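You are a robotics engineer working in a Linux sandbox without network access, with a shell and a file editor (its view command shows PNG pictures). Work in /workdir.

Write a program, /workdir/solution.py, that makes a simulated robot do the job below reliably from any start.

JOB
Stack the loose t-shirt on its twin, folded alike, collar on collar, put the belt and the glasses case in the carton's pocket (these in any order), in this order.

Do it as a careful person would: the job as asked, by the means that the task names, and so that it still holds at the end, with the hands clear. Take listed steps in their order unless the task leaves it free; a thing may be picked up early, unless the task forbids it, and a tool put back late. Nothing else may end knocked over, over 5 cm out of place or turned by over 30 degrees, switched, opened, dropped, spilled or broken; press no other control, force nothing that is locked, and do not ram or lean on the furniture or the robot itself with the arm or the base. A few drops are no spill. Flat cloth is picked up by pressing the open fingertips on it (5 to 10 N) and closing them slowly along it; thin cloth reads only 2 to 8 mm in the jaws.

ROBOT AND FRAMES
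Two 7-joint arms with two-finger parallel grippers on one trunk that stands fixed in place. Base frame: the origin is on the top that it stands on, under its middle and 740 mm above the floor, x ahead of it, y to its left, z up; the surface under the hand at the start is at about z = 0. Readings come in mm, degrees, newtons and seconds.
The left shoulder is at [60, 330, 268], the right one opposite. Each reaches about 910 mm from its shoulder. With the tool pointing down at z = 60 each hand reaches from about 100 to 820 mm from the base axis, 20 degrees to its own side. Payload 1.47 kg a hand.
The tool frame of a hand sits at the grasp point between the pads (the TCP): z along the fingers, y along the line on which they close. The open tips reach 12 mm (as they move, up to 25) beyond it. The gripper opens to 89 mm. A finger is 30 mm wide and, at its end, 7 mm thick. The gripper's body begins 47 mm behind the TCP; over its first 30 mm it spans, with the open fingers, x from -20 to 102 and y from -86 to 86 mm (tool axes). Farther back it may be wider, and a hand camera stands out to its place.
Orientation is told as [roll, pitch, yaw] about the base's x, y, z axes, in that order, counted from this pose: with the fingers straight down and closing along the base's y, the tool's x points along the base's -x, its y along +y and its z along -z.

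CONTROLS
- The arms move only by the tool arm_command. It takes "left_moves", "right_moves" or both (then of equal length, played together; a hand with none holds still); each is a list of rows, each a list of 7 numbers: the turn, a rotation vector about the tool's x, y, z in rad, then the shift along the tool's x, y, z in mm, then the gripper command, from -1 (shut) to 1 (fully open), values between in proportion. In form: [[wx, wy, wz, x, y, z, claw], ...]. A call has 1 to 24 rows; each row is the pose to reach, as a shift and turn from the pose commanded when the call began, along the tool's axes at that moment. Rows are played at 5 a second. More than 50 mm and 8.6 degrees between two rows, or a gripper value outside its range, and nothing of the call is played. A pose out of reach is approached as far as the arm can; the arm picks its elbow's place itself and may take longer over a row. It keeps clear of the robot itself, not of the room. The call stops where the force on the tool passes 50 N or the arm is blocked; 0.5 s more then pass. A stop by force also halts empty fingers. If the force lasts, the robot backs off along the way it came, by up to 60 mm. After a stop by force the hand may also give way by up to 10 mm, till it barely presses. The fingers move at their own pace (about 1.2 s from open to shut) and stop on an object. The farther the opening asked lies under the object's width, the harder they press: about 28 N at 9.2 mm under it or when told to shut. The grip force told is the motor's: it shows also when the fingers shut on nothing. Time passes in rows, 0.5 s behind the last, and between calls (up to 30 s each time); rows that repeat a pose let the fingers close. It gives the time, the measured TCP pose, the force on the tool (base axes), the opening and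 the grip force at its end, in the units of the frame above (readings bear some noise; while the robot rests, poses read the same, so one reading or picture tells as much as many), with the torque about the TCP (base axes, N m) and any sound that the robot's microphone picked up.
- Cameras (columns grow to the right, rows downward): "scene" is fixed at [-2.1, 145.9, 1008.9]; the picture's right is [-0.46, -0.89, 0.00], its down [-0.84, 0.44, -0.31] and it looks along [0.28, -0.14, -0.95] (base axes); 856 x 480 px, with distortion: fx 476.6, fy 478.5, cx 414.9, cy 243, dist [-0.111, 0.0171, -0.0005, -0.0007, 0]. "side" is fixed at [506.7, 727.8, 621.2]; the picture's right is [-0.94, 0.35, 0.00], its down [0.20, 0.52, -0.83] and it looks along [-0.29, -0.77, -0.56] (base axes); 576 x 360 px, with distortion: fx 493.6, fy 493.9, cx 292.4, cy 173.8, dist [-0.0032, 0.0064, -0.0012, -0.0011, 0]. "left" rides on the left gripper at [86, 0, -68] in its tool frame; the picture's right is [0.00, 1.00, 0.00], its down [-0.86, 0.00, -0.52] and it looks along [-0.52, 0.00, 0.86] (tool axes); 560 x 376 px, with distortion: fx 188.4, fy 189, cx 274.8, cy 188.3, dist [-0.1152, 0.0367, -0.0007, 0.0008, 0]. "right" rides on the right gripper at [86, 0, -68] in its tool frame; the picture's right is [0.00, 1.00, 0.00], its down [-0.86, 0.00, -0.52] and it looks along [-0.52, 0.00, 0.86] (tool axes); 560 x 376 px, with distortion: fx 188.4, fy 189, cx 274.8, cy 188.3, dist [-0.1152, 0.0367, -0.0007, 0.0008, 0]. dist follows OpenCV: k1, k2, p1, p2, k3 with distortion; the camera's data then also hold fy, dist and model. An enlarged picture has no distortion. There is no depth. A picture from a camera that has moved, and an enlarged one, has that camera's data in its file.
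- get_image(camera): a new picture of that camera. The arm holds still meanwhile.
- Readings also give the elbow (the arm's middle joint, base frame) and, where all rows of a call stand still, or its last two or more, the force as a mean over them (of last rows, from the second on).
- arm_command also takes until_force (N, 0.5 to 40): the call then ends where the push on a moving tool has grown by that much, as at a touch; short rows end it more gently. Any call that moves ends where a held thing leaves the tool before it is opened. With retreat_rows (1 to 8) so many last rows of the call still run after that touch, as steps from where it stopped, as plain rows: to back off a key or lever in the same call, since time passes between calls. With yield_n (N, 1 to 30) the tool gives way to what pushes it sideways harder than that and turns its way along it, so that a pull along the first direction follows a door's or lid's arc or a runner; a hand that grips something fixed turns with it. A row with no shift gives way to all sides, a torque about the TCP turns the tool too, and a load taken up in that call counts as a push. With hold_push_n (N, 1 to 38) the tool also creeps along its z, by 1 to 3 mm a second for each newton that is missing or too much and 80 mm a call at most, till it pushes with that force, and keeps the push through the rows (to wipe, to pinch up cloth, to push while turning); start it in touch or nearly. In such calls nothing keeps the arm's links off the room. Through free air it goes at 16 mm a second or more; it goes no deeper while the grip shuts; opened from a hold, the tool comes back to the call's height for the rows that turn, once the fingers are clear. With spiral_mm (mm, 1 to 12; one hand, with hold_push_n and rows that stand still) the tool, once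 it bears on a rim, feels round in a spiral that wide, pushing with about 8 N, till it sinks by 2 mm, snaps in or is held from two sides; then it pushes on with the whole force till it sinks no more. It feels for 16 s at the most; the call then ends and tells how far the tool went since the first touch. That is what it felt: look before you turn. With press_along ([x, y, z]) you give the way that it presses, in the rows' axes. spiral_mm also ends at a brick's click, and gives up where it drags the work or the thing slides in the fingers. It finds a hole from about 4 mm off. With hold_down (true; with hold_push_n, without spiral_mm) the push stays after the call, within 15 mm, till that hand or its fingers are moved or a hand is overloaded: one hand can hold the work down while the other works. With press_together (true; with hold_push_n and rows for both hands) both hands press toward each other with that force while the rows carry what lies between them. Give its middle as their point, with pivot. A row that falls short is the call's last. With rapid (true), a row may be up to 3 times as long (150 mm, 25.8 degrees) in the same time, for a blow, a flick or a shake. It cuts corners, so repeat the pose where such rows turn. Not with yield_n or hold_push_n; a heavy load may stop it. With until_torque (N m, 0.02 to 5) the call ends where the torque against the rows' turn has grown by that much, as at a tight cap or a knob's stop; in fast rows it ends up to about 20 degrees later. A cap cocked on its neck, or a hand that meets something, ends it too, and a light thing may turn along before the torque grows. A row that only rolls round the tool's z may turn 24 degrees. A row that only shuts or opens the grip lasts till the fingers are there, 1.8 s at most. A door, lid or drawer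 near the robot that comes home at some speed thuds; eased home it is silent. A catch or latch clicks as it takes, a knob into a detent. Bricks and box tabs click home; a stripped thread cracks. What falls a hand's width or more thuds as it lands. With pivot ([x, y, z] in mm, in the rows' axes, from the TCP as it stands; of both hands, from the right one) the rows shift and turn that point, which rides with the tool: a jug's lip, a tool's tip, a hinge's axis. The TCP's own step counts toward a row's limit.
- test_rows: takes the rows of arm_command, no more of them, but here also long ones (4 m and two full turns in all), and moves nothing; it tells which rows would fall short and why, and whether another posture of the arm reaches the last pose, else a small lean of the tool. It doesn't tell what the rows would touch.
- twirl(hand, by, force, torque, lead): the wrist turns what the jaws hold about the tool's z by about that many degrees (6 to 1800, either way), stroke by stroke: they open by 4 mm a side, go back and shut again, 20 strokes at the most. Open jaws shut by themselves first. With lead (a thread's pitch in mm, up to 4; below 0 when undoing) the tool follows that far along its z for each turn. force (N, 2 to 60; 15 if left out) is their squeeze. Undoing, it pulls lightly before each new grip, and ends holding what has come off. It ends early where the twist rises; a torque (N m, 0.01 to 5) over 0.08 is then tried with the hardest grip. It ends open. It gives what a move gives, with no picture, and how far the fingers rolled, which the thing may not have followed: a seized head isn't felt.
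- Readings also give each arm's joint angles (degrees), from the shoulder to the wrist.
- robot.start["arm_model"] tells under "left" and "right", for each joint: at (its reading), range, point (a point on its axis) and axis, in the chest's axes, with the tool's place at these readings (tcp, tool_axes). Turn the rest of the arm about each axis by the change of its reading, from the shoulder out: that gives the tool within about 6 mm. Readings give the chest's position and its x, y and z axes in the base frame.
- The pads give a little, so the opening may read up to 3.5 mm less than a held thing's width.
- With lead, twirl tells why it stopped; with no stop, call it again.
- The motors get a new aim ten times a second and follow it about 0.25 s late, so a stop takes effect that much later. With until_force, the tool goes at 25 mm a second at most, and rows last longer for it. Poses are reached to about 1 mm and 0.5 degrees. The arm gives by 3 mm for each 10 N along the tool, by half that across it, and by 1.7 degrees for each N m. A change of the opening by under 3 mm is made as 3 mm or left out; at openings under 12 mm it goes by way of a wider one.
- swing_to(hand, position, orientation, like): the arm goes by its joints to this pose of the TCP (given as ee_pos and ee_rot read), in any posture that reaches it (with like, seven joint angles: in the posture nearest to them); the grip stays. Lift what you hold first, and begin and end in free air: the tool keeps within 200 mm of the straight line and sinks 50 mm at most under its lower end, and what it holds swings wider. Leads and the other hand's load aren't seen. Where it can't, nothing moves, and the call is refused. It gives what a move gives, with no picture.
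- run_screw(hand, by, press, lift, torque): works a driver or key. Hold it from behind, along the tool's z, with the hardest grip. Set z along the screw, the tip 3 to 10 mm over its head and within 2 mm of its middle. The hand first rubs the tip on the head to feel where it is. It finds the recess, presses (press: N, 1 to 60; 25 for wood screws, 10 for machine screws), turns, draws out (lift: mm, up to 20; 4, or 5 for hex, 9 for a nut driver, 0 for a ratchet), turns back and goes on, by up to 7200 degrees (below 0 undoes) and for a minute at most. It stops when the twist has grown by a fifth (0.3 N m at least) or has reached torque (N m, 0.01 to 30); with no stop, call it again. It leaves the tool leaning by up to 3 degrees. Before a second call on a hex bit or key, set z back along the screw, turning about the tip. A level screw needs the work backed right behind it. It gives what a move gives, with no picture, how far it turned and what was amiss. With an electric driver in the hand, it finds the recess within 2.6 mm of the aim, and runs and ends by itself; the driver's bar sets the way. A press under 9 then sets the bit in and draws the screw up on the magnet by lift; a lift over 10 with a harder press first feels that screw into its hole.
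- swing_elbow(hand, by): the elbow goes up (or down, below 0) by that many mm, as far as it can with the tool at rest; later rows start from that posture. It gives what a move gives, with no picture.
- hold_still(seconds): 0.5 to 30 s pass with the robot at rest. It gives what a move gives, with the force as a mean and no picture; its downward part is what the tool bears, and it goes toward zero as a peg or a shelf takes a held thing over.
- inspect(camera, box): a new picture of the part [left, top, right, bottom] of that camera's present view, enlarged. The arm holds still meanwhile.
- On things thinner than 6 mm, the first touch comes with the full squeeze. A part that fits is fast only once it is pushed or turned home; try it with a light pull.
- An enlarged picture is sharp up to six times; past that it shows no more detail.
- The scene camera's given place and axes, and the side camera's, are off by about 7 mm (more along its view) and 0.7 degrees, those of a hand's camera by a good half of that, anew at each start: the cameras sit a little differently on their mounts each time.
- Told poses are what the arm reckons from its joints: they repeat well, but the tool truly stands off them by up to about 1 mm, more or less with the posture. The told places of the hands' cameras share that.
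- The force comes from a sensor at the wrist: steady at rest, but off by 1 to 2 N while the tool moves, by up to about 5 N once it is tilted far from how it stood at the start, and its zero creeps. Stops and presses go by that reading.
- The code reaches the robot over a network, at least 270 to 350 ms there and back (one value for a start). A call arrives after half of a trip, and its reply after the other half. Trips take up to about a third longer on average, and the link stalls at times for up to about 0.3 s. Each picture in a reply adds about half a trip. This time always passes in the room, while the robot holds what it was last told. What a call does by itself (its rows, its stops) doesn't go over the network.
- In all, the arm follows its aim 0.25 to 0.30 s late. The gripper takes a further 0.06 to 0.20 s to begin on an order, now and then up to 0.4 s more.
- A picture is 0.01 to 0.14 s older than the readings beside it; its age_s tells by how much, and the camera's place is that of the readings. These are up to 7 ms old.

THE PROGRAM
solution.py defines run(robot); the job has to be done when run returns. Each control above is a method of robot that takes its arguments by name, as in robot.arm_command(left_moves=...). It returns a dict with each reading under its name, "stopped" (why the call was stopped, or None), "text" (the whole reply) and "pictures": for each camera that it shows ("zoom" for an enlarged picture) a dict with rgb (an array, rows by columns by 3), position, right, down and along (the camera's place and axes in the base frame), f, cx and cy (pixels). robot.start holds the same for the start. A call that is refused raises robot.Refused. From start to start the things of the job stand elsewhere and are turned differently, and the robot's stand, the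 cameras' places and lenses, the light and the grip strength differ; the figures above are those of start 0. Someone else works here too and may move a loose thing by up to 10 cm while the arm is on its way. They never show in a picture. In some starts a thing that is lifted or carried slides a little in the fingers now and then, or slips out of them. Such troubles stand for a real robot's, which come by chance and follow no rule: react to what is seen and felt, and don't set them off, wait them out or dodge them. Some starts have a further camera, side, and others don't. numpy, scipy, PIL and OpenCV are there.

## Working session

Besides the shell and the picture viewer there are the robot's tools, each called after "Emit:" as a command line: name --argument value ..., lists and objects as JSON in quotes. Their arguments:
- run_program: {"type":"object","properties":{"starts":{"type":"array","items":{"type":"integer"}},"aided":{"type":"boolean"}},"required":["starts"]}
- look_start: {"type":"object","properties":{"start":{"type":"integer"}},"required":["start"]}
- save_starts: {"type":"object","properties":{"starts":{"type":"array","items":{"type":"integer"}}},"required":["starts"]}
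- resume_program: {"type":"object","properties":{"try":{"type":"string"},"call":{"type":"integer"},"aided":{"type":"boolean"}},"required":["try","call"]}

Start 0 reads:
time_s: 0.0
left_ee_pos: [425.8, 181.5, 299.2]
left_ee_rot: [0.1, -0.1, -0.1]
left_contact_force: [0.0, 0.0, 0.0]
left_moment: [0.0, 0.0, 0.0]
left_opening: 88.8
left_grip_force: 0.0
left_joint angles: [65.5, -21.2, -36.9, 121.7, -13.0, 75.9, -146.4]
left_elbow: [60.9, 404.0, 556.1]
right_ee_pos: [376.5, -107.5, 340.0]
right_ee_rot: [0.0, 0.0, -0.1]
right_contact_force: [0.0, 0.0, 0.0]
right_moment: [0.0, 0.0, 0.0]
right_opening: 88.8
right_grip_force: 0.1
right_joint angles: [56.7, -18.8, -18.0, 116.6, -5.7, 81.5, -139.5]
right_elbow: [46.8, -378.0, 561.1]
chest position: [-0.1, -0.1, 267.9]
chest axes: [[1.0, -0.0004, 0.0], [0.0004, 1.0, 0.0], [0.0, 0.0, 1.0]]
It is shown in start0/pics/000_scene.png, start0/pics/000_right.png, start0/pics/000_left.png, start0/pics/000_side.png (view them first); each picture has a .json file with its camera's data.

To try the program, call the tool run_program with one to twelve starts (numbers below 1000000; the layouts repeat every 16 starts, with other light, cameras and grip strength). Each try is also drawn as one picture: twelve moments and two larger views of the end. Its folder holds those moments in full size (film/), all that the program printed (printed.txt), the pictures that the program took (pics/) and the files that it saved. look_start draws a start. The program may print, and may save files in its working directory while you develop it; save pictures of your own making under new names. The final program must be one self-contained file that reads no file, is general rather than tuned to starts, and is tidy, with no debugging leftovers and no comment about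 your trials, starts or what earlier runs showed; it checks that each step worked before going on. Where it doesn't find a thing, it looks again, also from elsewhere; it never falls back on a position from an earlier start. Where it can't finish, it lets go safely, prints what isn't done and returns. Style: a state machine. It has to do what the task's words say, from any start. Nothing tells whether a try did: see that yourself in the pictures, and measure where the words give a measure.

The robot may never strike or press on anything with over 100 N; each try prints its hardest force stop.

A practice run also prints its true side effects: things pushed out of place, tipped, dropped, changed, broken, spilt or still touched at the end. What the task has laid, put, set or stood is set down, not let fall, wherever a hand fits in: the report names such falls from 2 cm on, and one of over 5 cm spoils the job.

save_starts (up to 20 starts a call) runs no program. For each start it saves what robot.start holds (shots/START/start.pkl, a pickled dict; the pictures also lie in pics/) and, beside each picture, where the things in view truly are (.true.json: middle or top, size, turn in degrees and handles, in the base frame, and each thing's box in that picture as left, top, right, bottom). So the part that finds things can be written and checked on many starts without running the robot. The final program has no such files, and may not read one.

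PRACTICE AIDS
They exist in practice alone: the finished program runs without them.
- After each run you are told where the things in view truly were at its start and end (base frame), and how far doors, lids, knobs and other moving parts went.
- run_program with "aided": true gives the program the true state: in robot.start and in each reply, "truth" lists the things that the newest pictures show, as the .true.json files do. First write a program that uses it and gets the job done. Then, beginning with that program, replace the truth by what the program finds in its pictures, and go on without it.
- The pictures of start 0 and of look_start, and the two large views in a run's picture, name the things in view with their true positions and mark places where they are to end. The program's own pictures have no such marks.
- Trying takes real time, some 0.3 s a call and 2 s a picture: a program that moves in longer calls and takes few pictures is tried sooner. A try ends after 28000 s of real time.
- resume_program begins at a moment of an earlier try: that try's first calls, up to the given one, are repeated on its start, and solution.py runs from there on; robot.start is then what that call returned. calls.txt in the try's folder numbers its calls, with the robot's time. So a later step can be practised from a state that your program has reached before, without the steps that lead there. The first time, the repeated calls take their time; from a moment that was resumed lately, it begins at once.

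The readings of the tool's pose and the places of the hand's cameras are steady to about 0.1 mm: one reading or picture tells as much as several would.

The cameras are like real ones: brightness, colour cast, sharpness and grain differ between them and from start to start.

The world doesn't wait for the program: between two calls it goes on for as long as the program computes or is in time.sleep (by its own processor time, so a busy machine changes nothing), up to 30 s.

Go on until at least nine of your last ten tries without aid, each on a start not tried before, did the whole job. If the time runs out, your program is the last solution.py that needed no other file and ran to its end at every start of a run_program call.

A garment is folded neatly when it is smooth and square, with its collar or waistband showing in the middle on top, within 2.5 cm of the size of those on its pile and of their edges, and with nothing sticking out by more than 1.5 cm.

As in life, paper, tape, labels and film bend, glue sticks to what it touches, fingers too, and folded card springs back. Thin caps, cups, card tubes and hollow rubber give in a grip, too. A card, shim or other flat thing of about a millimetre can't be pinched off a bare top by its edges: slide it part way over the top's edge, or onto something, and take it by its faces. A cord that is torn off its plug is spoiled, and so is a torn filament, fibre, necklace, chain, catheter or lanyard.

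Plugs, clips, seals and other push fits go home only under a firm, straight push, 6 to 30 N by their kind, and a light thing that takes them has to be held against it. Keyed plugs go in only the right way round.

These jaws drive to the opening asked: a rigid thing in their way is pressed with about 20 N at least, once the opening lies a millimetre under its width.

```bash
cd /workdir; ls -laR . | head -50; cat start0/pics/*.json; nproc; free -g; python3 -V; pip list 2>/dev/null
```

```text
.:
total 16
drwxr-xr-x  4 agent agent 4096 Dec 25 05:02 .
drwxr-xr-x 22 root  root  4096 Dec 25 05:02 ..
drwxr-xr-x  2 agent agent 4096 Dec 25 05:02 pics
drwxr-xr-x  3 agent agent 4096 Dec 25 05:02 start0

./pics:
total 8
drwxr-xr-x 2 agent agent 4096 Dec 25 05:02 .
drwxr-xr-x 4 agent agent 4096 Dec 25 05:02 ..

./start0:
total 12
drwxr-xr-x 3 agent agent 4096 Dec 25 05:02 .
drwxr-xr-x 4 agent agent 4096 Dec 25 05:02 ..
drwxr-xr-x 2 agent agent 4096 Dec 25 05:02 pics

./start0/pics:
total 1368
drwxr-xr-x 2 agent agent   4096 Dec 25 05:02 .
drwxr-xr-x 3 agent agent   4096 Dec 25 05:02 ..
-rw-r--r-- 1 agent agent    271 Jan  1  1970 000_left.json
-rw-r--r-- 1 agent agent 307687 Jan  1  1970 000_left.png
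-rw-r--r-- 1 agent agent    273 Jan  1  1970 000_right.json
-rw-r--r-- 1 agent agent 290259 Jan  1  1970 000_right.png
-rw-r--r-- 1 agent agent    274 Jan  1  1970 000_scene.json
-rw-r--r-- 1 agent agent 521144 Jan  1  1970 000_scene.png
-rw-r--r-- 1 agent agent    275 Jan  1  1970 000_side.json
-rw-r--r-- 1 agent agent 246695 Jan  1  1970 000_side.png
{"position": [338.0, 181.4, 366.9], "right": [0.0021, 1.0, 0.0002], "down": [0.8562, -0.0019, 0.5167], "along": [0.5167, -0.001, -0.8562], "f": 188.4, "cx": 274.8, "cy": 188.3, "fy": 189.0, "dist": [-0.1152, 0.0367, -0.0007, 0.0008, 0], "model": "radial", "age_s": 0.046}{"position": [290.9, -108.1, 408.5], "right": [0.0008, 1.0, -0.0008], "down": [0.8573, -0.0002, 0.5149], "along": [0.5149, -0.001, -0.8573], "f": 188.4, "cx": 274.8, "cy": 188.3, "fy": 189.0, "dist": [-0.1152, 0.0367, -0.0007, 0.0008, 0], "model": "radial", "age_s": 0.027}{"position": [-2.1, 145.9, 1008.9], "right": [-0.4596, -0.8881, 0.0], "down": [-0.8439, 0.4367, -0.3117], "along": [0.2768, -0.1432, -0.9502], "f": 476.6, "cx": 414.9, "cy": 243.0, "fy": 478.5, "dist": [-0.111, 0.0171, -0.0005, -0.0007, 0], "model": "radial", "age_s": 0.06}{"position": [506.7, 727.8, 621.2], "right": [-0.9353, 0.3538, 0.0], "down": [0.1986, 0.5249, -0.8277], "along": [-0.2928, -0.7741, -0.5612], "f": 493.6, "cx": 292.4, "cy": 173.8, "fy": 493.9, "dist": [-0.0032, 0.0064, -0.0012, -0.0011, 0], "model": "radial", "age_s": 0.087}2
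               total        used        free      shared  buff/cache   available
Mem:               3           0           3           0           0           3
Swap:              0           0           0
Python 3.13.15
```

View /workdir/start0/pics/000_scene.png

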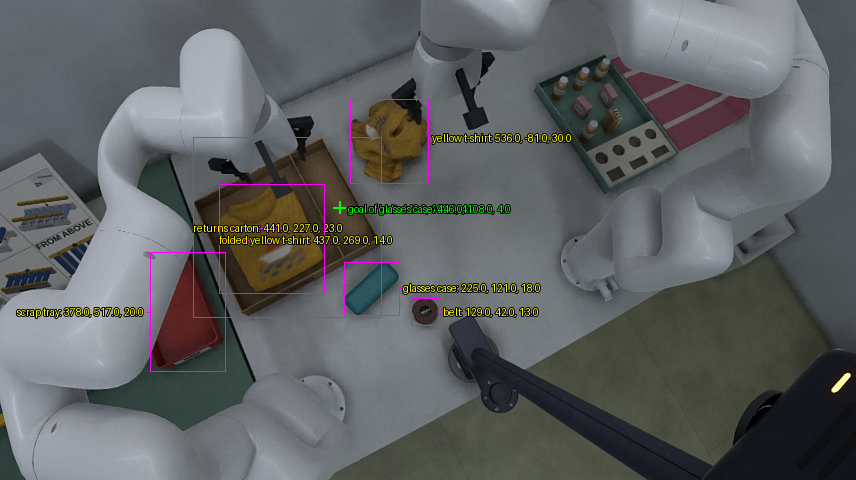

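View /workdir/start0/pics/000_right.png

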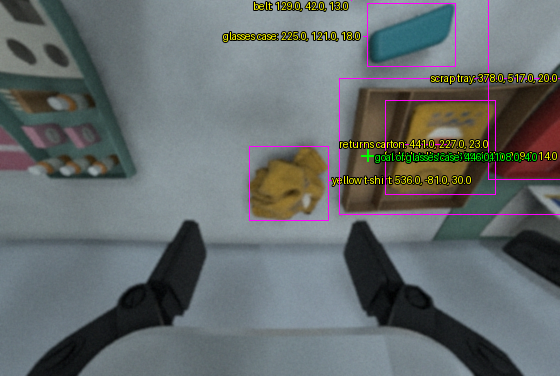

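View /workdir/start0/pics/000_left.png

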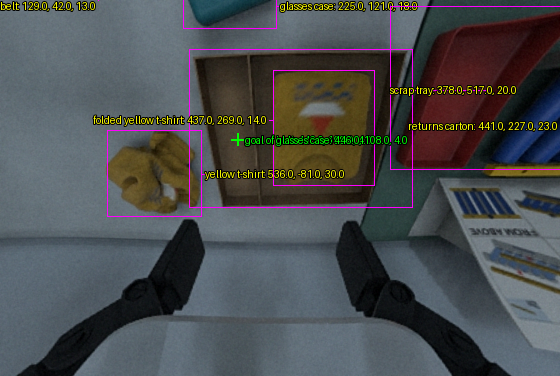

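View /workdir/start0/pics/000_side.png

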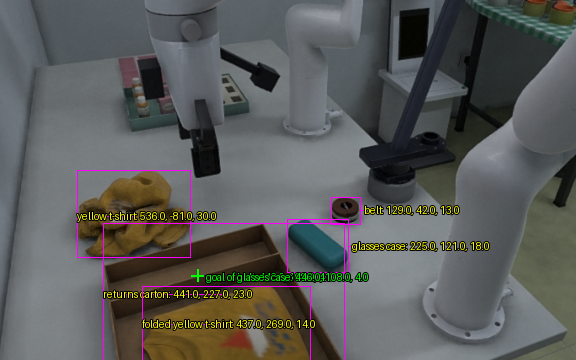

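Emit:
save_starts --starts '[0,1,2,3,4,5,6,7,8,9,10,11,12,13,14,15]'

```text
shots/0: start.pkl, pics/000_scene.true.json, pics/000_right.true.json, pics/000_left.true.json, pics/000_side.true.json
shots/1: start.pkl, pics/000_scene.true.json, pics/000_right.true.json, pics/000_left.true.json, pics/000_side.true.json
shots/2: start.pkl, pics/000_scene.true.json, pics/000_right.true.json, pics/000_left.true.json, pics/000_side.true.json
shots/3: start.pkl, pics/000_scene.true.json, pics/000_right.true.json, pics/000_left.true.json, pics/000_side.true.json
shots/4: start.pkl, pics/000_scene.true.json, pics/000_right.true.json, pics/000_left.true.json, pics/000_side.true.json
shots/5: start.pkl, pics/000_scene.true.json, pics/000_right.true.json, pics/000_left.true.json, pics/000_side.true.json
shots/6: start.pkl, pics/000_scene.true.json, pics/000_right.true.json, pics/000_left.true.json, pics/000_side.true.json
shots/7: start.pkl, pics/000_scene.true.json, pics/000_right.true.json, pics/000_left.true.json, pics/000_side.true.json
shots/8: start.pkl, pics/000_scene.true.json, pics/000_right.true.json, pics/000_left.true.json, pics/000_side.true.json
shots/9: start.pkl, pics/000_scene.true.json, pics/000_right.true.json, pics/000_left.true.json, pics/000_side.true.json
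shots/10: start.pkl, pics/000_scene.true.json, pics/000_right.true.json, pics/000_left.true.json, pics/000_side.true.json
shots/11: start.pkl, pics/000_scene.true.json, pics/000_right.true.json, pics/000_left.true.json, pics/000_side.true.json
shots/12: start.pkl, pics/000_scene.true.json, pics/000_right.true.json, pics/000_left.true.json, pics/000_side.true.json
shots/13: start.pkl, pics/000_scene.true.json, pics/000_right.true.json, pics/000_left.true.json, pics/000_side.true.json
shots/14: start.pkl, pics/000_scene.true.json, pics/000_right.true.json, pics/000_left.true.json, pics/000_side.true.json
shots/15: start.pkl, pics/000_scene.true.json, pics/000_right.true.json, pics/000_left.true.json, pics/000_side.true.json
```

```bash
cd /workdir; mkdir -p v; python3 -c "
import pickle,cv2,numpy as np
for g in range(4):
    ims=[]
    for s in range(g*4,g*4+4):
        d=pickle.load(open(f'shots/{s}/start.pkl','rb'))
        im=d['pictures']['scene']['rgb'][:,:,::-1].copy()
        print(s,im.shape,list(d['pictures']),d['pictures']['scene']['position'])
        im=cv2.resize(im,(856,480))
        cv2.putText(im,str(s),(10,30),0,1,(0,255,0),2)
        ims.append(im)
    cv2.imwrite(f'v/m{g}.png',np.vstack([np.hstack(ims[:2]),np.hstack(ims[2:])]))
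"
```

```text
0 (480, 856, 3) ['scene', 'right', 'left', 'side'] [  -2.1  145.9 1008.9]
1 (480, 856, 3) ['scene', 'right', 'left', 'side'] [ 534.   428.8 1051.8]
2 (480, 856, 3) ['scene', 'right', 'left', 'side'] [ 303.2  372.6 1095.1]
3 (480, 856, 3) ['scene', 'right', 'left', 'side'] [-105.8  207.2  996.7]
4 (480, 856, 3) ['scene', 'right', 'left', 'side'] [ 327.6  257.8 1014.7]
5 (480, 856, 3) ['scene', 'right', 'left', 'side'] [ 266.5   39.6 1009.1]
6 (480, 856, 3) ['scene', 'right', 'left', 'side'] [184.  282.5 980.6]
7 (480, 856, 3) ['scene', 'right', 'left', 'side'] [ 524.5  164.  1004.3]
8 (480, 856, 3) ['scene', 'right', 'left', 'side'] [ 392.1  319.1 1047.5]
9 (480, 856, 3) ['scene', 'right', 'left', 'side'] [ -92.5   96.  1020.2]
10 (480, 856, 3) ['scene', 'right', 'left', 'side'] [  39.9 -101.  1021.6]
11 (480, 856, 3) ['scene', 'right', 'left', 'side'] [ 427.9  414.1 1042.5]
12 (480, 856, 3) ['scene', 'right', 'left', 'side'] [  24.8   68.5 1056.1]
13 (480, 856, 3) ['scene', 'right', 'left', 'side'] [ -33.3  156.5 1011.2]
14 (480, 856, 3) ['scene', 'right', 'left', 'side'] [ 123.6  172.4 1027.1]
15 (480, 856, 3) ['scene', 'right', 'left', 'side'] [ 299.8   47.8 1048.4]
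```

View /workdir/v/m0.png

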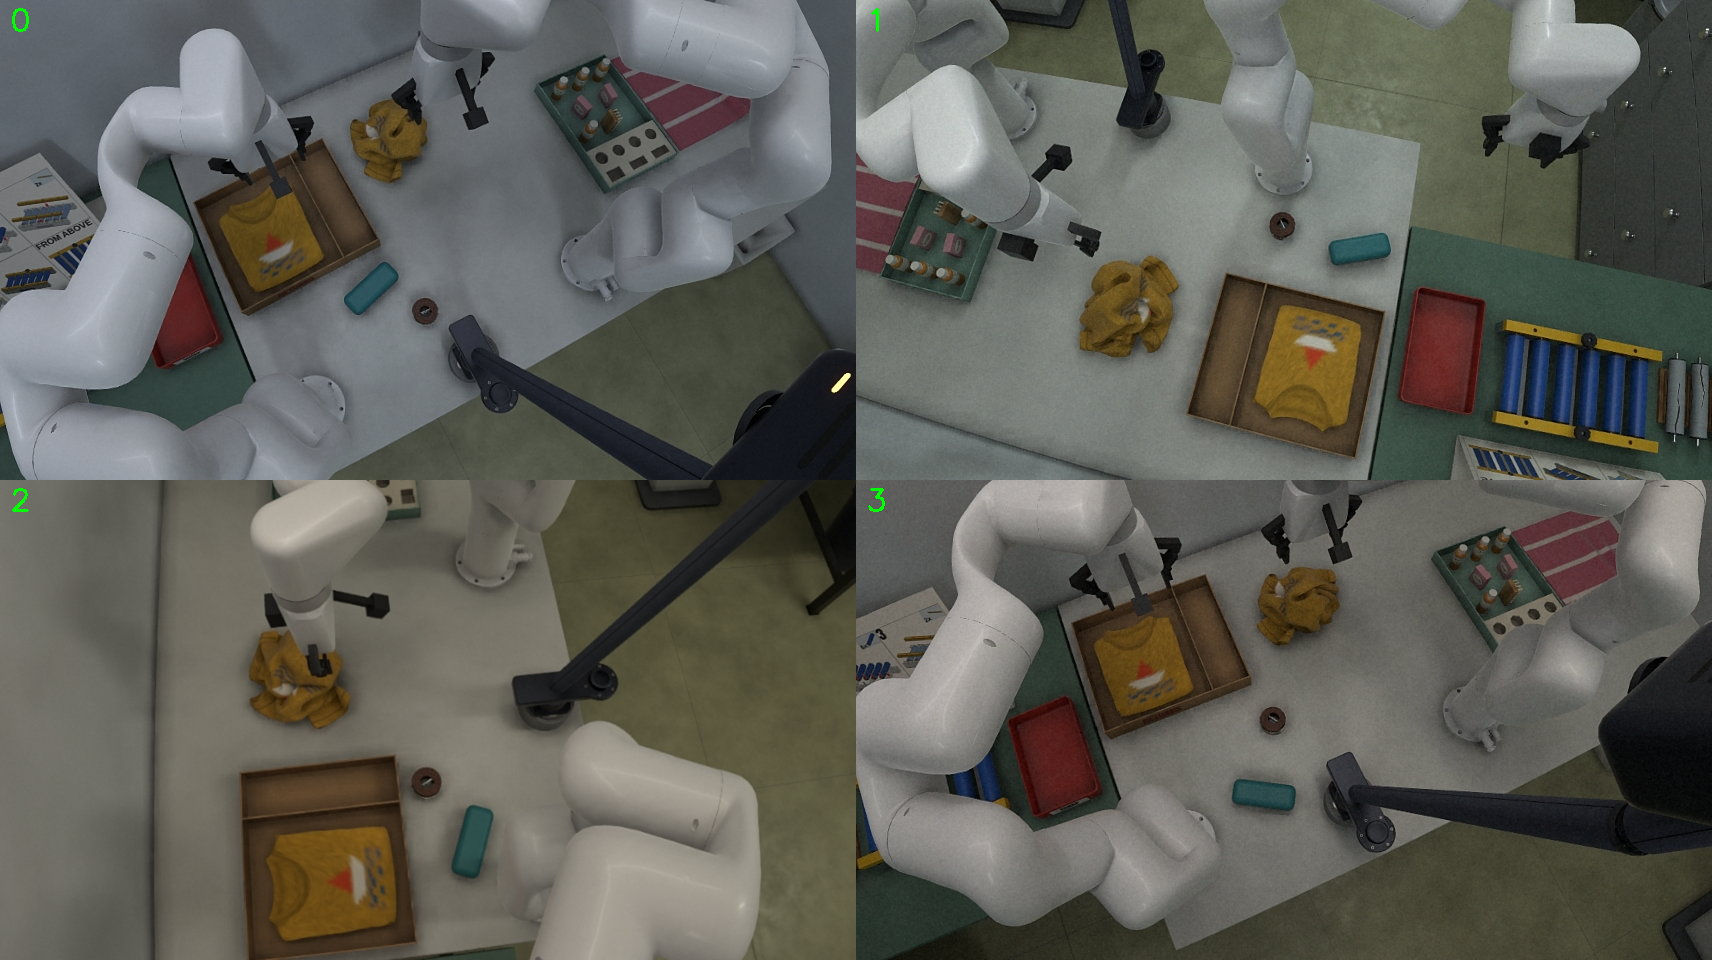

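View /workdir/v/m1.png

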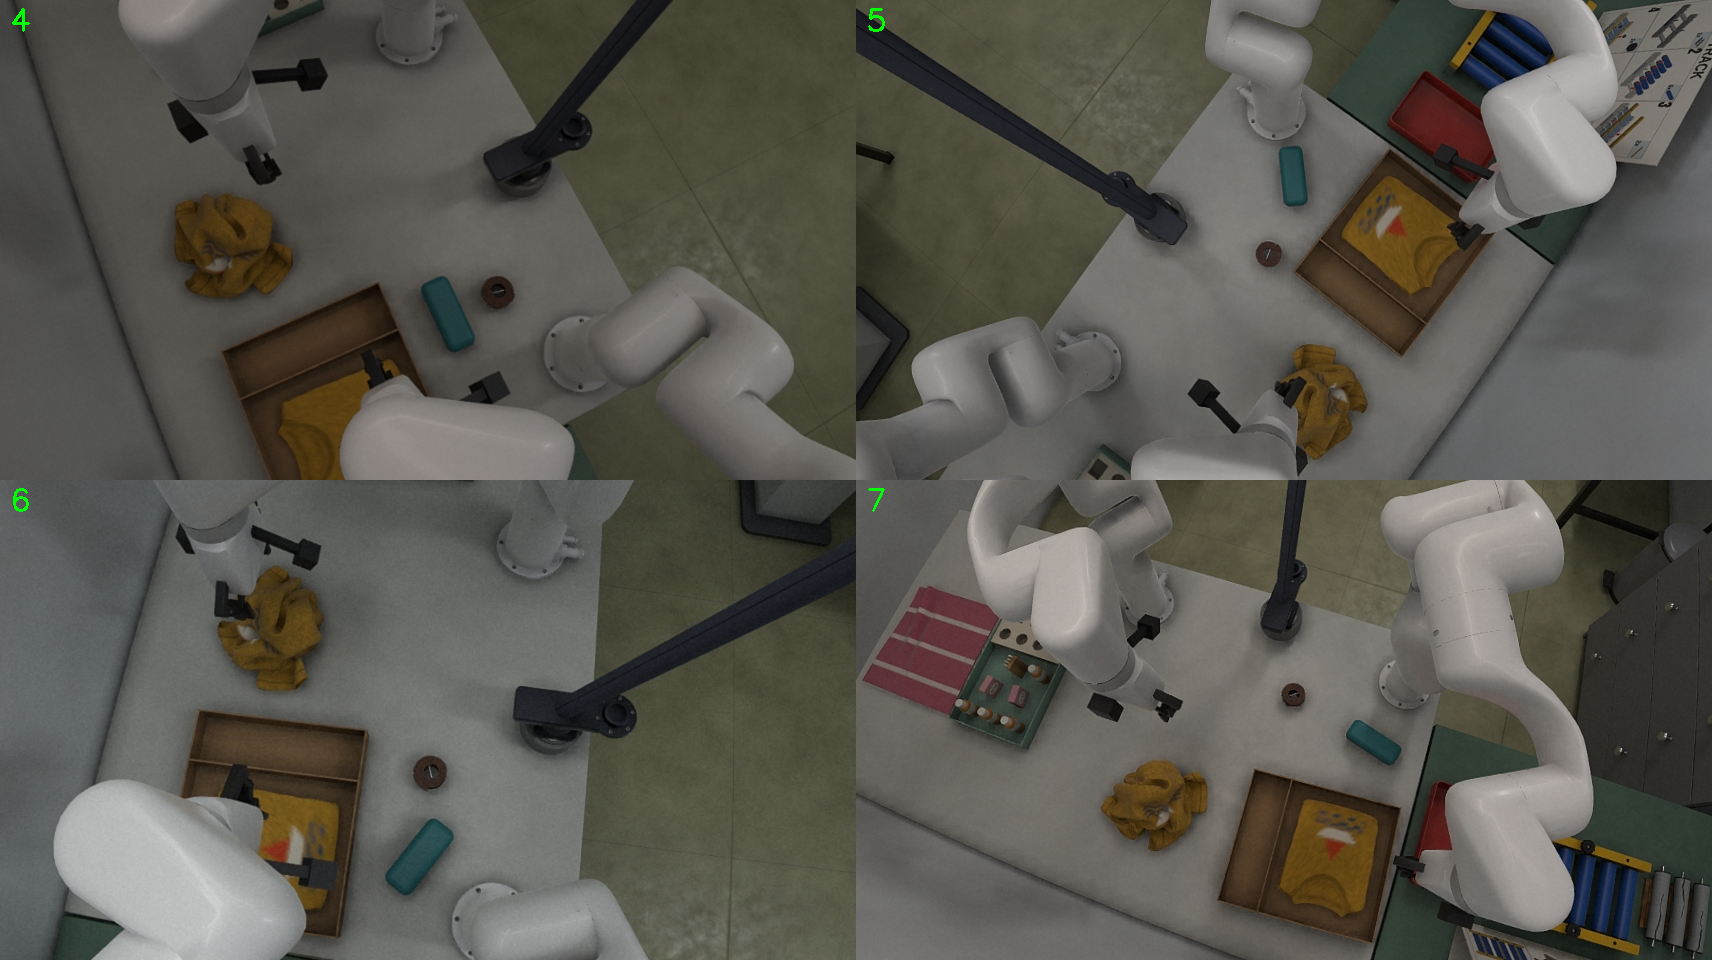

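View /workdir/v/m2.png

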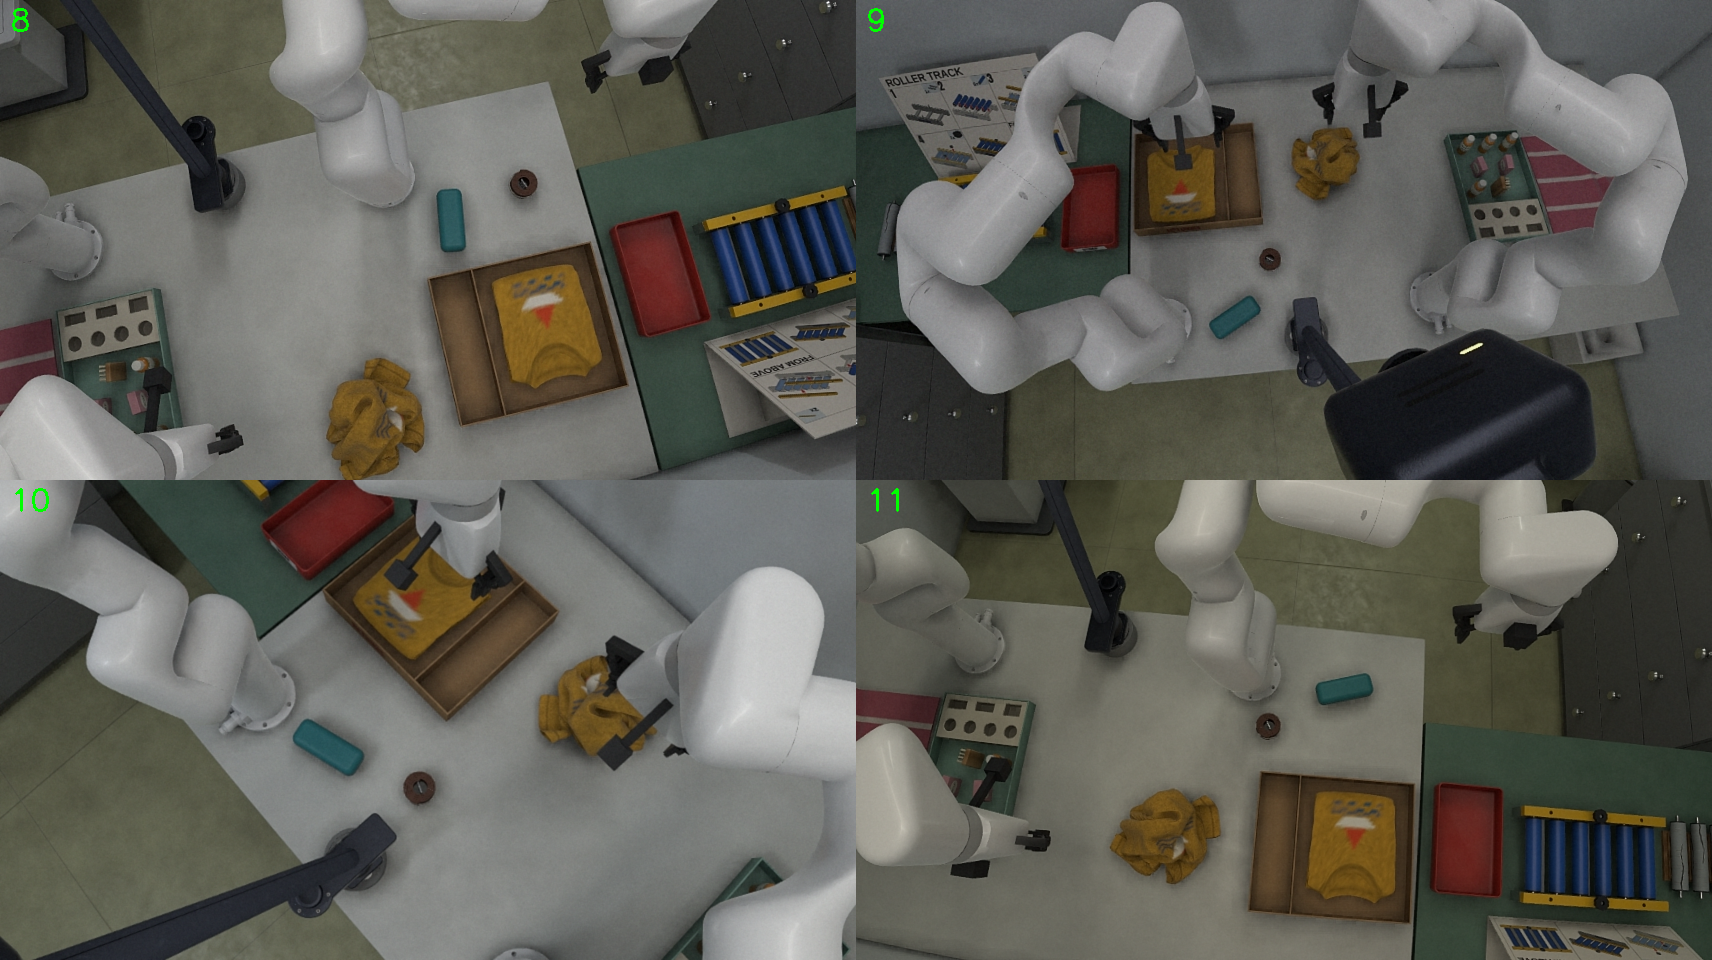

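View /workdir/v/m3.png

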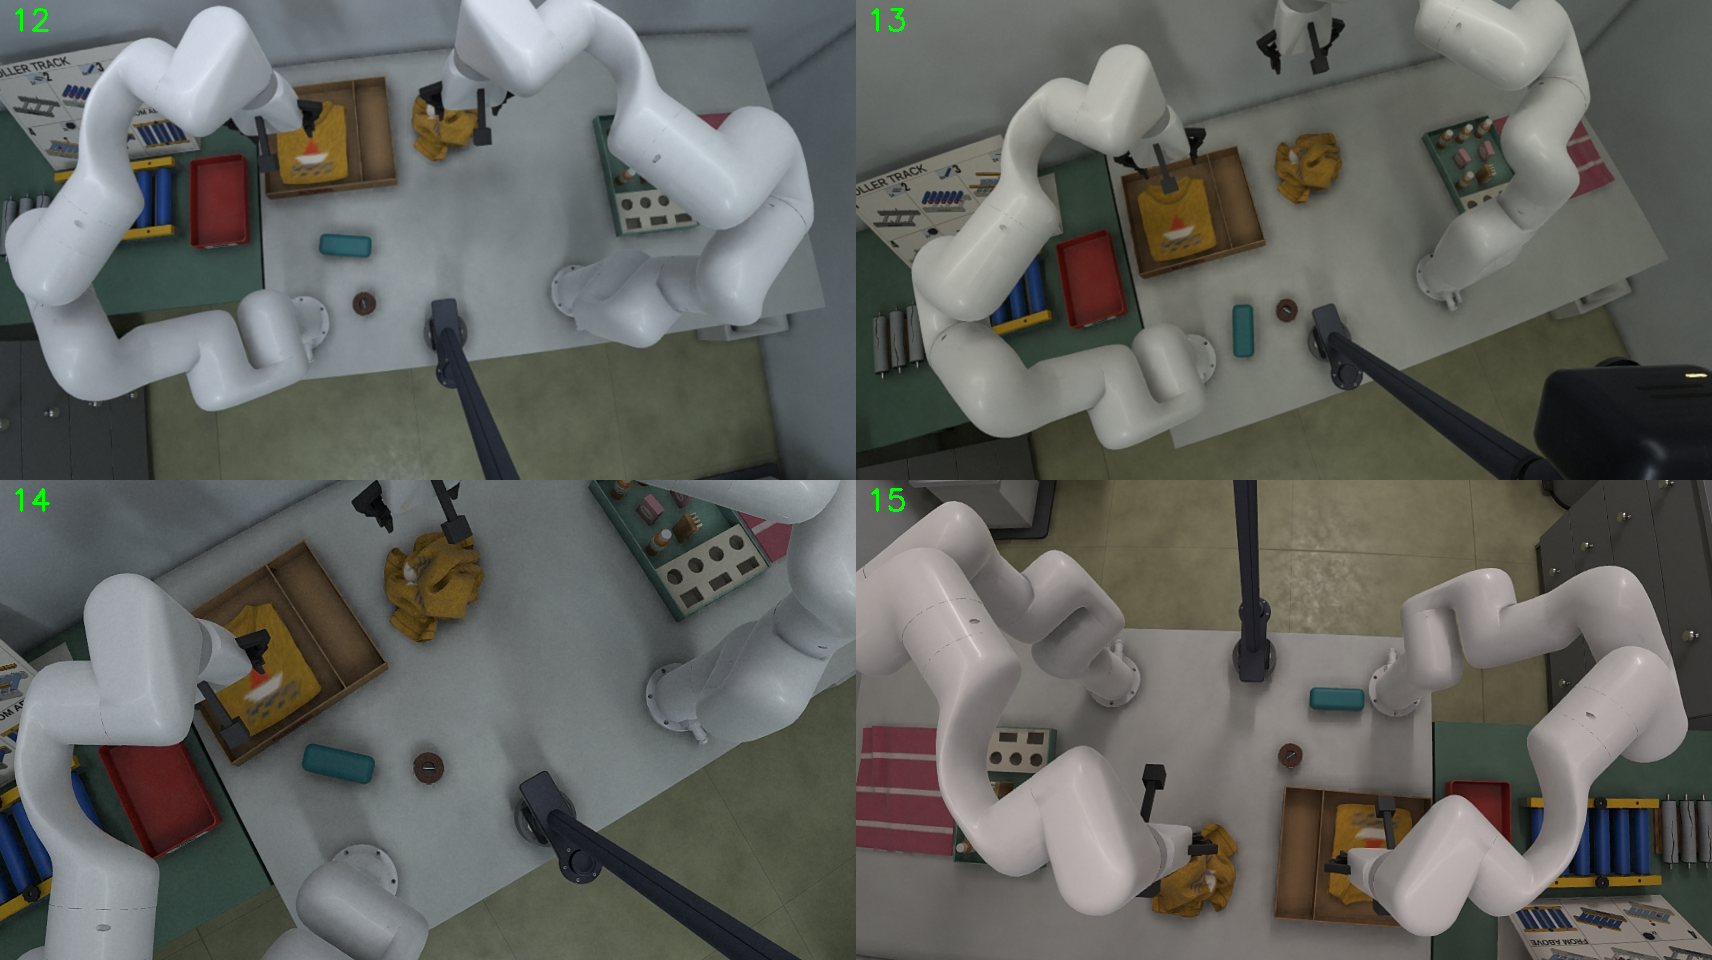

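```bash
cd /workdir; python3 -c "
import json,glob,pickle
for s in range(16):
    seen={}
    for f in glob.glob(f'shots/{s}/pics/*.true.json'):
        for t in json.load(open(f))['things']: seen[t['name']]=t
    d=pickle.load(open(f'shots/{s}/start.pkl','rb'))
    print('---',s,d['left_ee_pos'],d['right_ee_pos'],d['chest position'], d['arm_model']['left']['point'][0])
    for n,t in sorted(seen.items()):
        print('  ',n,*[t[k] for k in t if k not in('name','box','tilt','foot_top_z','corners','own_corners')])
"
```

```text
--- 0 [425.8, 181.5, 299.2] [376.5, -107.5, 340.0] [-0.1, -0.1, 267.9] [60.0, 330.0, 0.0]
   belt [129.0, 42.0, 13.0] [55.0, 55.0, 25.0] -114.0
   carton's pocket [446.0, 108.0, 4.0] [78.0, 272.0] -88.0
   folded yellow t-shirt [437.0, 269.0, 14.0] [189.0, 229.0, 21.0] -88.0
   glasses case [225.0, 121.0, 18.0] [50.0, 125.0, 36.0] 17.0
   returns carton [441.0, 227.0, 23.0] [324.0, 281.0, 45.0] -88.0
   scrap tray [378.0, 517.0, 20.0] [140.0, 225.0, 40.0] -90.0
   yellow t-shirt [536.0, -81.0, 30.0] 101.0 0.21 [573.0, -47.0, 1.0]
--- 1 [68.4, 730.3, 277.0] [385.8, 65.3, 336.2] [-0.1, 0.1, 268.1] [60.0, 330.0, 0.0]
   belt [192.0, 356.0, 13.0] [55.0, 55.0, 25.0] -164.0
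   blue roller [398.0, 906.0, 40.0] [32.0, 32.0, 178.0] -90.0
   carton's pocket [463.0, 307.0, 4.0] [78.0, 272.0] -92.0
   glasses case [210.0, 522.0, 18.0] [50.0, 125.0, 36.0] 22.0
   guide bar [311.0, 985.0, 54.0] [324.0, 20.0, 16.0] -90.0
   scrap tray [378.0, 717.0, 20.0] [140.0, 225.0, 40.0] -90.0
   thumb nut [311.0, 985.0, 70.0] [29.0, 29.0, 15.0] -90.0
   yellow t-shirt [431.0, 84.0, 30.0] 101.0 0.22 [463.0, 123.0, 1.0]
--- 2 [293.7, 655.4, 344.6] [388.5, -48.3, 276.7] [-0.0, -0.0, 267.9] [60.0, 330.0, 0.0]
   belt [243.0, 125.0, 13.0] [55.0, 55.0, 25.0] -174.0
   blue roller [398.0, 758.0, 40.0] [32.0, 32.0, 178.0] -90.0
   carton's pocket [433.0, 116.0, 4.0] [78.0, 272.0] -90.0
   folded yellow t-shirt [431.0, 277.0, 14.0] [189.0, 229.0, 21.0] -91.0
   glasses case [176.0, 239.0, 18.0] [50.0, 125.0, 36.0] 157.0
   guide bar [485.0, 785.0, 54.0] [324.0, 20.0, 16.0] -90.0
   leaflet [627.0, 785.0, 133.0] [420.0, 193.0, 265.0] -90.0
   returns carton [433.0, 235.0, 23.0] [324.0, 281.0, 45.0] -90.0
   scrap tray [378.0, 517.0, 20.0] [140.0, 225.0, 40.0] -90.0
   thumb nut [485.0, 785.0, 70.0] [29.0, 29.0, 15.0] -90.0
   track frame [398.0, 785.0, 37.0] [324.0, 194.0, 73.0] -90.0
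   yellow t-shirt [463.0, -113.0, 30.0] 101.0 0.21 [507.0, -90.0, 1.0]
--- 3 [406.3, 222.2, 329.8] [384.7, -74.1, 311.4] [0.1, -0.0, 268.1] [60.0, 330.0, 0.0]
   belt [217.0, 68.0, 13.0] [55.0, 55.0, 25.0] 11.0
   carton's pocket [457.0, 115.0, 4.0] [78.0, 272.0] -91.0
   folded yellow t-shirt [458.0, 277.0, 14.0] [189.0, 229.0, 21.0] -92.0
   glasses case [80.0, 150.0, 18.0] [50.0, 125.0, 36.0] -31.0
   returns carton [460.0, 234.0, 23.0] [324.0, 281.0, 45.0] -91.0
   scrap tray [328.0, 517.0, 20.0] [140.0, 225.0, 40.0] -90.0
   yellow t-shirt [456.0, -105.0, 30.0] 101.0 0.21 [503.0, -88.0, 1.0]
--- 4 [360.4, 290.0, 352.2] [382.3, -86.1, 357.4] [0.1, -0.1, 268.0] [60.0, 330.0, 0.0]
   belt [139.0, 177.0, 13.0] [55.0, 55.0, 25.0] -34.0
   carton's pocket [453.0, 116.0, 4.0] [78.0, 272.0] -92.0
   folded yellow t-shirt [456.0, 278.0, 14.0] [189.0, 229.0, 21.0] -92.0
   glasses case [231.0, 173.0, 18.0] [50.0, 125.0, 36.0] 179.0
   returns carton [457.0, 235.0, 23.0] [324.0, 281.0, 45.0] -92.0
   scrap tray [378.0, 517.0, 20.0] [140.0, 225.0, 40.0] -90.0
   yellow t-shirt [518.0, -102.0, 30.0] 101.0 0.21 [563.0, -81.0, 2.0]
--- 5 [451.8, 314.2, 288.7] [370.5, -126.0, 327.7] [-0.1, 0.0, 268.1] [60.0, 330.0, 0.0]
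   belt [227.0, 73.0, 13.0] [55.0, 55.0, 25.0] -96.0
   blue roller [398.0, 654.0, 40.0] [32.0, 32.0, 178.0] -90.0
   carton's pocket [431.0, 110.0, 4.0] [78.0, 272.0] -92.0
   folded yellow t-shirt [435.0, 272.0, 14.0] [189.0, 229.0, 21.0] -93.0
   glasses case [173.0, 235.0, 18.0] [50.0, 125.0, 36.0] 42.0
   returns carton [436.0, 229.0, 23.0] [324.0, 281.0, 45.0] -92.0
   scrap tray [378.0, 517.0, 20.0] [140.0, 225.0, 40.0] -90.0
   yellow t-shirt [488.0, -113.0, 30.0] 101.0 0.21 [531.0, -88.0, 1.0]
--- 6 [360.6, 289.8, 371.3] [457.9, -68.2, 267.3] [-0.2, 0.0, 268.1] [60.0, 330.0, 0.0]
   belt [187.0, 109.0, 13.0] [55.0, 55.0, 25.0] -90.0
   carton's pocket [436.0, 104.0, 4.0] [78.0, 272.0] -89.0
   folded yellow t-shirt [431.0, 266.0, 14.0] [189.0, 229.0, 21.0] -90.0
   glasses case [186.0, 244.0, 18.0] [50.0, 125.0, 36.0] -31.0
   returns carton [434.0, 223.0, 23.0] [324.0, 281.0, 45.0] -89.0
   scrap tray [378.0, 517.0, 20.0] [140.0, 225.0, 40.0] -90.0
   yellow t-shirt [490.0, -109.0, 30.0] 101.0 0.21 [539.0, -101.0, 1.0]
--- 7 [479.5, 401.2, 309.8] [374.6, -114.1, 335.5] [0.1, 0.1, 268.0] [60.0, 330.0, 0.0]
   belt [176.0, 89.0, 13.0] [55.0, 55.0, 25.0] 110.0
   blue roller [398.0, 706.0, 40.0] [32.0, 32.0, 178.0] -90.0
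   carton's pocket [507.0, 114.0, 4.0] [78.0, 272.0] -86.0
   folded yellow t-shirt [494.0, 275.0, 14.0] [189.0, 229.0, 21.0] -87.0
   glasses case [225.0, 294.0, 18.0] [50.0, 125.0, 36.0] 164.0
   returns carton [500.0, 233.0, 23.0] [324.0, 281.0, 45.0] -86.0
   scrap tray [378.0, 517.0, 20.0] [140.0, 225.0, 40.0] -90.0
   yellow t-shirt [506.0, -123.0, 30.0] 101.0 0.22 [552.0, -104.0, 1.0]
--- 8 [68.2, 730.4, 288.0] [462.7, 0.7, 324.7] [-0.1, -0.0, 268.2] [60.0, 330.0, 0.0]
   belt [141.0, 600.0, 13.0] [55.0, 55.0, 25.0] 0.0
   carton's pocket [424.0, 409.0, 4.0] [78.0, 272.0] -91.0
   gift box [338.0, -265.0, 17.0] [316.0, 211.0, 34.0] 0.0
   glasses case [180.0, 440.0, 18.0] [50.0, 125.0, 36.0] -99.0
   little bottle [456.0, -329.0, 39.0] [28.0, 28.0, 69.0] -70.0
   nail brush [324.0, -265.0, 35.0] [24.0, 36.0, 62.0] -96.0
   scrap tray [378.0, 817.0, 20.0] [140.0, 225.0, 40.0] -90.0
   soap [390.0, -305.0, 28.0] [18.0, 42.0, 48.0] -96.0
   yellow t-shirt [521.0, 205.0, 30.0] 101.0 0.21 [553.0, 244.0, 1.0]
--- 9 [340.1, 194.1, 350.7] [373.8, -116.3, 340.0] [-0.1, 0.1, 268.1] [60.0, 330.0, 0.0]
   belt [193.0, 66.0, 13.0] [55.0, 55.0, 25.0] -146.0
   carton's pocket [433.0, 116.0, 4.0] [78.0, 272.0] -90.0
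   folded yellow t-shirt [431.0, 277.0, 14.0] [189.0, 229.0, 21.0] -91.0
   glasses case [60.0, 162.0, 18.0] [50.0, 125.0, 36.0] -151.0
   returns carton [433.0, 235.0, 23.0] [324.0, 281.0, 45.0] -90.0
   yellow t-shirt [456.0, -116.0, 30.0] 101.0 0.21 [489.0, -79.0, 1.0]
--- 10 [354.6, 164.8, 324.8] [366.6, -137.5, 367.3] [0.1, -0.0, 268.0] [60.0, 330.0, 0.0]
   belt [158.0, 17.0, 13.0] [55.0, 55.0, 25.0] 46.0
   carton's pocket [412.0, 118.0, 4.0] [78.0, 272.0] -89.0
   folded yellow t-shirt [407.0, 280.0, 14.0] [189.0, 229.0, 21.0] -90.0
   glasses case [89.0, 174.0, 18.0] [50.0, 125.0, 36.0] 16.0
   returns carton [410.0, 237.0, 23.0] [324.0, 281.0, 45.0] -89.0
   yellow t-shirt [489.0, -102.0, 30.0] 101.0 0.21 [524.0, -66.0, 1.0]
--- 11 [69.0, 730.4, 339.0] [462.6, 16.9, 312.4] [0.0, 0.2, 268.0] [60.0, 330.0, 0.0]
   belt [178.0, 378.0, 13.0] [55.0, 55.0, 25.0] -170.0
   carton's pocket [421.0, 417.0, 4.0] [78.0, 272.0] -89.0
   glasses case [78.0, 536.0, 18.0] [50.0, 125.0, 36.0] -162.0
   little bottle [456.0, -329.0, 39.0] [28.0, 28.0, 69.0] -70.0
   nail brush [324.0, -265.0, 35.0] [24.0, 36.0, 62.0] -96.0
   soap [390.0, -305.0, 28.0] [18.0, 42.0, 48.0] -96.0
   yellow t-shirt [429.0, 187.0, 30.0] 101.0 0.21 [477.0, 202.0, 1.0]
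--- 12 [381.5, 262.1, 349.0] [385.9, -66.8, 350.1] [-0.1, -0.0, 268.0] [60.0, 330.0, 0.0]
   belt [89.0, 180.0, 13.0] [55.0, 55.0, 25.0] -5.0
   carton's pocket [514.0, 114.0, 4.0] [78.0, 272.0] -90.0
   folded yellow t-shirt [511.0, 276.0, 14.0] [189.0, 229.0, 21.0] -90.0
   glasses case [231.0, 212.0, 18.0] [50.0, 125.0, 36.0] 170.0
   returns carton [514.0, 233.0, 23.0] [324.0, 281.0, 45.0] -90.0
   scrap tray [378.0, 517.0, 20.0] [140.0, 225.0, 40.0] -90.0
   yellow t-shirt [532.0, -78.0, 30.0] 101.0 0.21 [568.0, -44.0, 1.0]
--- 13 [405.7, 222.6, 307.1] [520.5, -85.7, 359.8] [-0.3, 0.1, 268.1] [60.0, 330.0, 0.0]
   belt [101.0, 72.0, 13.0] [55.0, 55.0, 25.0] -163.0
   carton's pocket [421.0, 106.0, 4.0] [78.0, 272.0] -92.0
   folded yellow t-shirt [424.0, 268.0, 14.0] [189.0, 229.0, 21.0] -93.0
   glasses case [88.0, 187.0, 18.0] [50.0, 125.0, 36.0] -106.0
   returns carton [425.0, 225.0, 23.0] [324.0, 281.0, 45.0] -92.0
   scrap tray [328.0, 517.0, 20.0] [140.0, 225.0, 40.0] -90.0
   yellow t-shirt [459.0, -116.0, 30.0] 101.0 0.21 [500.0, -89.0, 1.0]
--- 14 [389.6, 324.5, 296.8] [463.3, -9.3, 337.2] [0.0, 0.1, 268.0] [60.0, 330.0, 0.0]
   belt [172.0, 134.0, 13.0] [55.0, 55.0, 25.0] -139.0
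   carton's pocket [503.0, 161.0, 4.0] [78.0, 272.0] -86.0
   folded yellow t-shirt [489.0, 322.0, 14.0] [189.0, 229.0, 21.0] -86.0
   glasses case [257.0, 268.0, 18.0] [50.0, 125.0, 36.0] -42.0
   returns carton [495.0, 279.0, 23.0] [324.0, 281.0, 45.0] -86.0
   scrap tray [378.0, 567.0, 20.0] [140.0, 225.0, 40.0] -90.0
   yellow t-shirt [467.0, -47.0, 30.0] 101.0 0.22 [512.0, -26.0, 1.0]
--- 15 [408.4, 217.8, 282.0] [376.7, -104.6, 359.8] [-0.0, 0.0, 268.0] [60.0, 330.0, 0.0]
   belt [221.0, 90.0, 13.0] [55.0, 55.0, 25.0] 105.0
   carton's pocket [431.0, 114.0, 4.0] [78.0, 272.0] -93.0
   folded yellow t-shirt [437.0, 276.0, 14.0] [189.0, 229.0, 21.0] -94.0
   glasses case [89.0, 192.0, 18.0] [50.0, 125.0, 36.0] 180.0
   returns carton [437.0, 233.0, 23.0] [324.0, 281.0, 45.0] -93.0
   scrap tray [378.0, 517.0, 20.0] [140.0, 225.0, 40.0] -90.0
   yellow t-shirt [487.0, -119.0, 30.0] 101.0 0.21 [523.0, -85.0, 1.0]
```

```bash
mkdir -p /workdir/dev; cd /workdir; cat > dev/lib0.py <<'EOF'
import time, pickle
import numpy as np, cv2
from scipy.spatial.transform import Rotation as Rot, Slerp
R0=np.diag([-1.,1.,-1.])
def rpy(r=0,p=0,y=0): return Rot.from_euler('xyz',[r,p,y],degrees=True).as_matrix()@R0
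HANDS=('left','right')
class Bot:
    def __init__(s,robot):
        s.r=robot; s.last=robot.start; s.grip={h:(1.0 if robot.start[h+'_opening']>80 else -1.0 if robot.start[h+'_opening']<15 else robot.start[h+'_opening']/44.5-1) for h in HANDS}; s.n=0; s.log=[]
    def pos(s,h): return np.array(s.last[h+'_ee_pos'],float)
    def rot(s,h): return rpy(*s.last[h+'_ee_rot'])
    def force(s,h): return np.array(s.last[h+'_contact_force'],float)
    def keep(s,r):
        if 'left_ee_pos' in r: s.last=r
        return r
    def path(s,paths,step=45,ang=8,**kw):
        # paths: hand -> list of (pos,rot,grip) ; None keeps
        n=len(next(iter(paths.values())))
        cur={h:(s.pos(h),s.rot(h),s.grip[h]) for h in paths}
        base=dict(cur)
        poses={h:[] for h in paths}
        for i in range(n):
            nx={}
            k=1
            for h in paths:
                w=tuple(paths[h][i])+(None,)*3
                p=cur[h][0] if w[0] is None else np.array(w[0],float)
                R=cur[h][1] if w[1] is None else w[1]
                g=cur[h][2] if w[2] is None else w[2]
                nx[h]=(p,R,g)
                a=np.degrees(Rot.from_matrix(cur[h][1].T@R).magnitude())
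                k=max(k,int(np.ceil(np.linalg.norm(p-cur[h][0])/step-1e-6)),int(np.ceil(a/ang-1e-6)))
            for h in paths:
                rv=Rot.from_matrix(cur[h][1].T@nx[h][1]).as_rotvec()
                for j in range(1,k+1):
                    t=j/k
                    poses[h].append((cur[h][0]*(1-t)+nx[h][0]*t,cur[h][1]@Rot.from_rotvec(rv*t).as_matrix(),cur[h][2]*(1-t)+nx[h][2]*t))
            cur=nx
        N=len(next(iter(poses.values())))
        for a in range(0,N,24):
            args={}
            for h in paths:
                p0,Rb,_=base[h]
                args[h+'_moves']=[[*map(float,Rot.from_matrix(Rb.T@R).as_rotvec()),*map(float,Rb.T@(p-p0)),float(np.clip(g,-1,1))] for p,R,g in poses[h][a:a+24]]
                base[h]=poses[h][min(a+24,N)-1]
                s.grip[h]=base[h][2]
            t0=time.time()
            r=s.keep(s.r.arm_command(**args,**kw))
            print('cmd t=%.1f wall=%.1f'%(r['time_s'],time.time()-t0),*[f"{h[0]} {r[h+'_ee_pos']} {r[h+'_ee_rot']} F{r[h+'_contact_force']} o{r[h+'_opening']}" for h in paths],r['stopped'] or '')
            if r['stopped']: break
        return r
    def go(s,h,p=None,R=None,g=None,**kw): return s.path({h:[(p,R,g)]},**kw)
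    def save(s,r,key,name):
        p=dict(r['pictures'][key]); p['truth']=r.get('truth'); p['state']={k:v for k,v in s.last.items() if k not in('pictures','text','truth')}
        pickle.dump(p,open(name+'.pkl','wb'))
        cv2.imwrite(name+'.png',p['rgb'][:,:,::-1])
        for t in r.get('truth') or []:
            if 'own_corners' in t: print(name,t)
        return p
    def pic(s,cam,name):
        t0=time.time(); r=s.r.get_image(camera=cam); print('pic',cam,round(time.time()-t0,1)); return s.save(r,cam,name)
    def zoom(s,cam,box,name):
        t0=time.time(); r=s.r.inspect(camera=cam,box=[int(b) for b in box]); print('zoom',cam,round(time.time()-t0,1)); return s.save(r,'zoom',name)
def project(c,P):
    P=np.atleast_2d(P)-c['position']
    z=P@c['along']; x=P@c['right']/z; y=P@c['down']/z
    d=c.get('dist')
    if d is not None:
        k1,k2,p1,p2,k3=d; r2=x*x+y*y; k=1+k1*r2+k2*r2*r2+k3*r2**3
        x,y=x*k+2*p1*x*y+p2*(r2+2*x*x),y*k+p1*(r2+2*y*y)+2*p2*x*y
    return np.stack([c['f']*x+c['cx'],c.get('fy',c['f'])*y+c['cy']],-1)
def boxof(c,P,m=0):
    u=project(c,np.array(P,float)); H,W=c['rgb'].shape[:2]
    return [max(0,u[:,0].min()-m),max(0,u[:,1].min()-m),min(W,u[:,0].max()+m),min(H,u[:,1].max()+m)]
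def cube(c,rx,ry,z0=0,z1=0):
    return [[c[0]+a*rx,c[1]+b*ry,z] for a in(-1,1) for b in(-1,1) for z in(z0,z1)]
EOF
cat > dev/e1.py <<'EOF'
def run(robot):
    import os
    print(os.getcwd(), os.listdir('.'))
    b=Bot(robot)
    T={t['name']:t for t in robot.start['truth']}
    c=T['yellow t-shirt']['centre']; tw=T['folded yellow t-shirt']['centre']
    r=b.path({'left':[([tw[0]-10,tw[1],260],rpy(0,25,0))],'right':[([c[0]-10,c[1],260],rpy(0,25,0))]})
    print(r['text'], r.keys(), list(r['pictures']))
    p=b.pic('left','l0'); q=b.pic('right','r0')
    z=b.zoom('left',boxof(p,cube(tw,140,130,20,20)),'l0z')
    print({k:(v if k!='rgb' else v.shape) for k,v in z.items()})
    b.zoom('right',boxof(q,cube(c,120,120,20,20)),'r0z')
    r=b.path({'left':[([300,500,400],rpy(0,0,0))],'right':[([300,-500,400],rpy(0,0,0))]})
    s=b.pic('scene','s0')
    b.zoom('scene',boxof(s,cube(c,120,120,0,60)),'s0z')
    b.zoom('scene',boxof(s,cube(tw,140,130,20,20)),'s0t')
    s=b.pic('side','d0')
    b.zoom('side',boxof(s,cube(c,120,120,0,60)),'d0z')
    b.zoom('side',boxof(s,cube(tw,140,130,20,20)),'d0t')
EOF
cat dev/lib0.py dev/e1.py > solution.py
```

```text
(no output)
```

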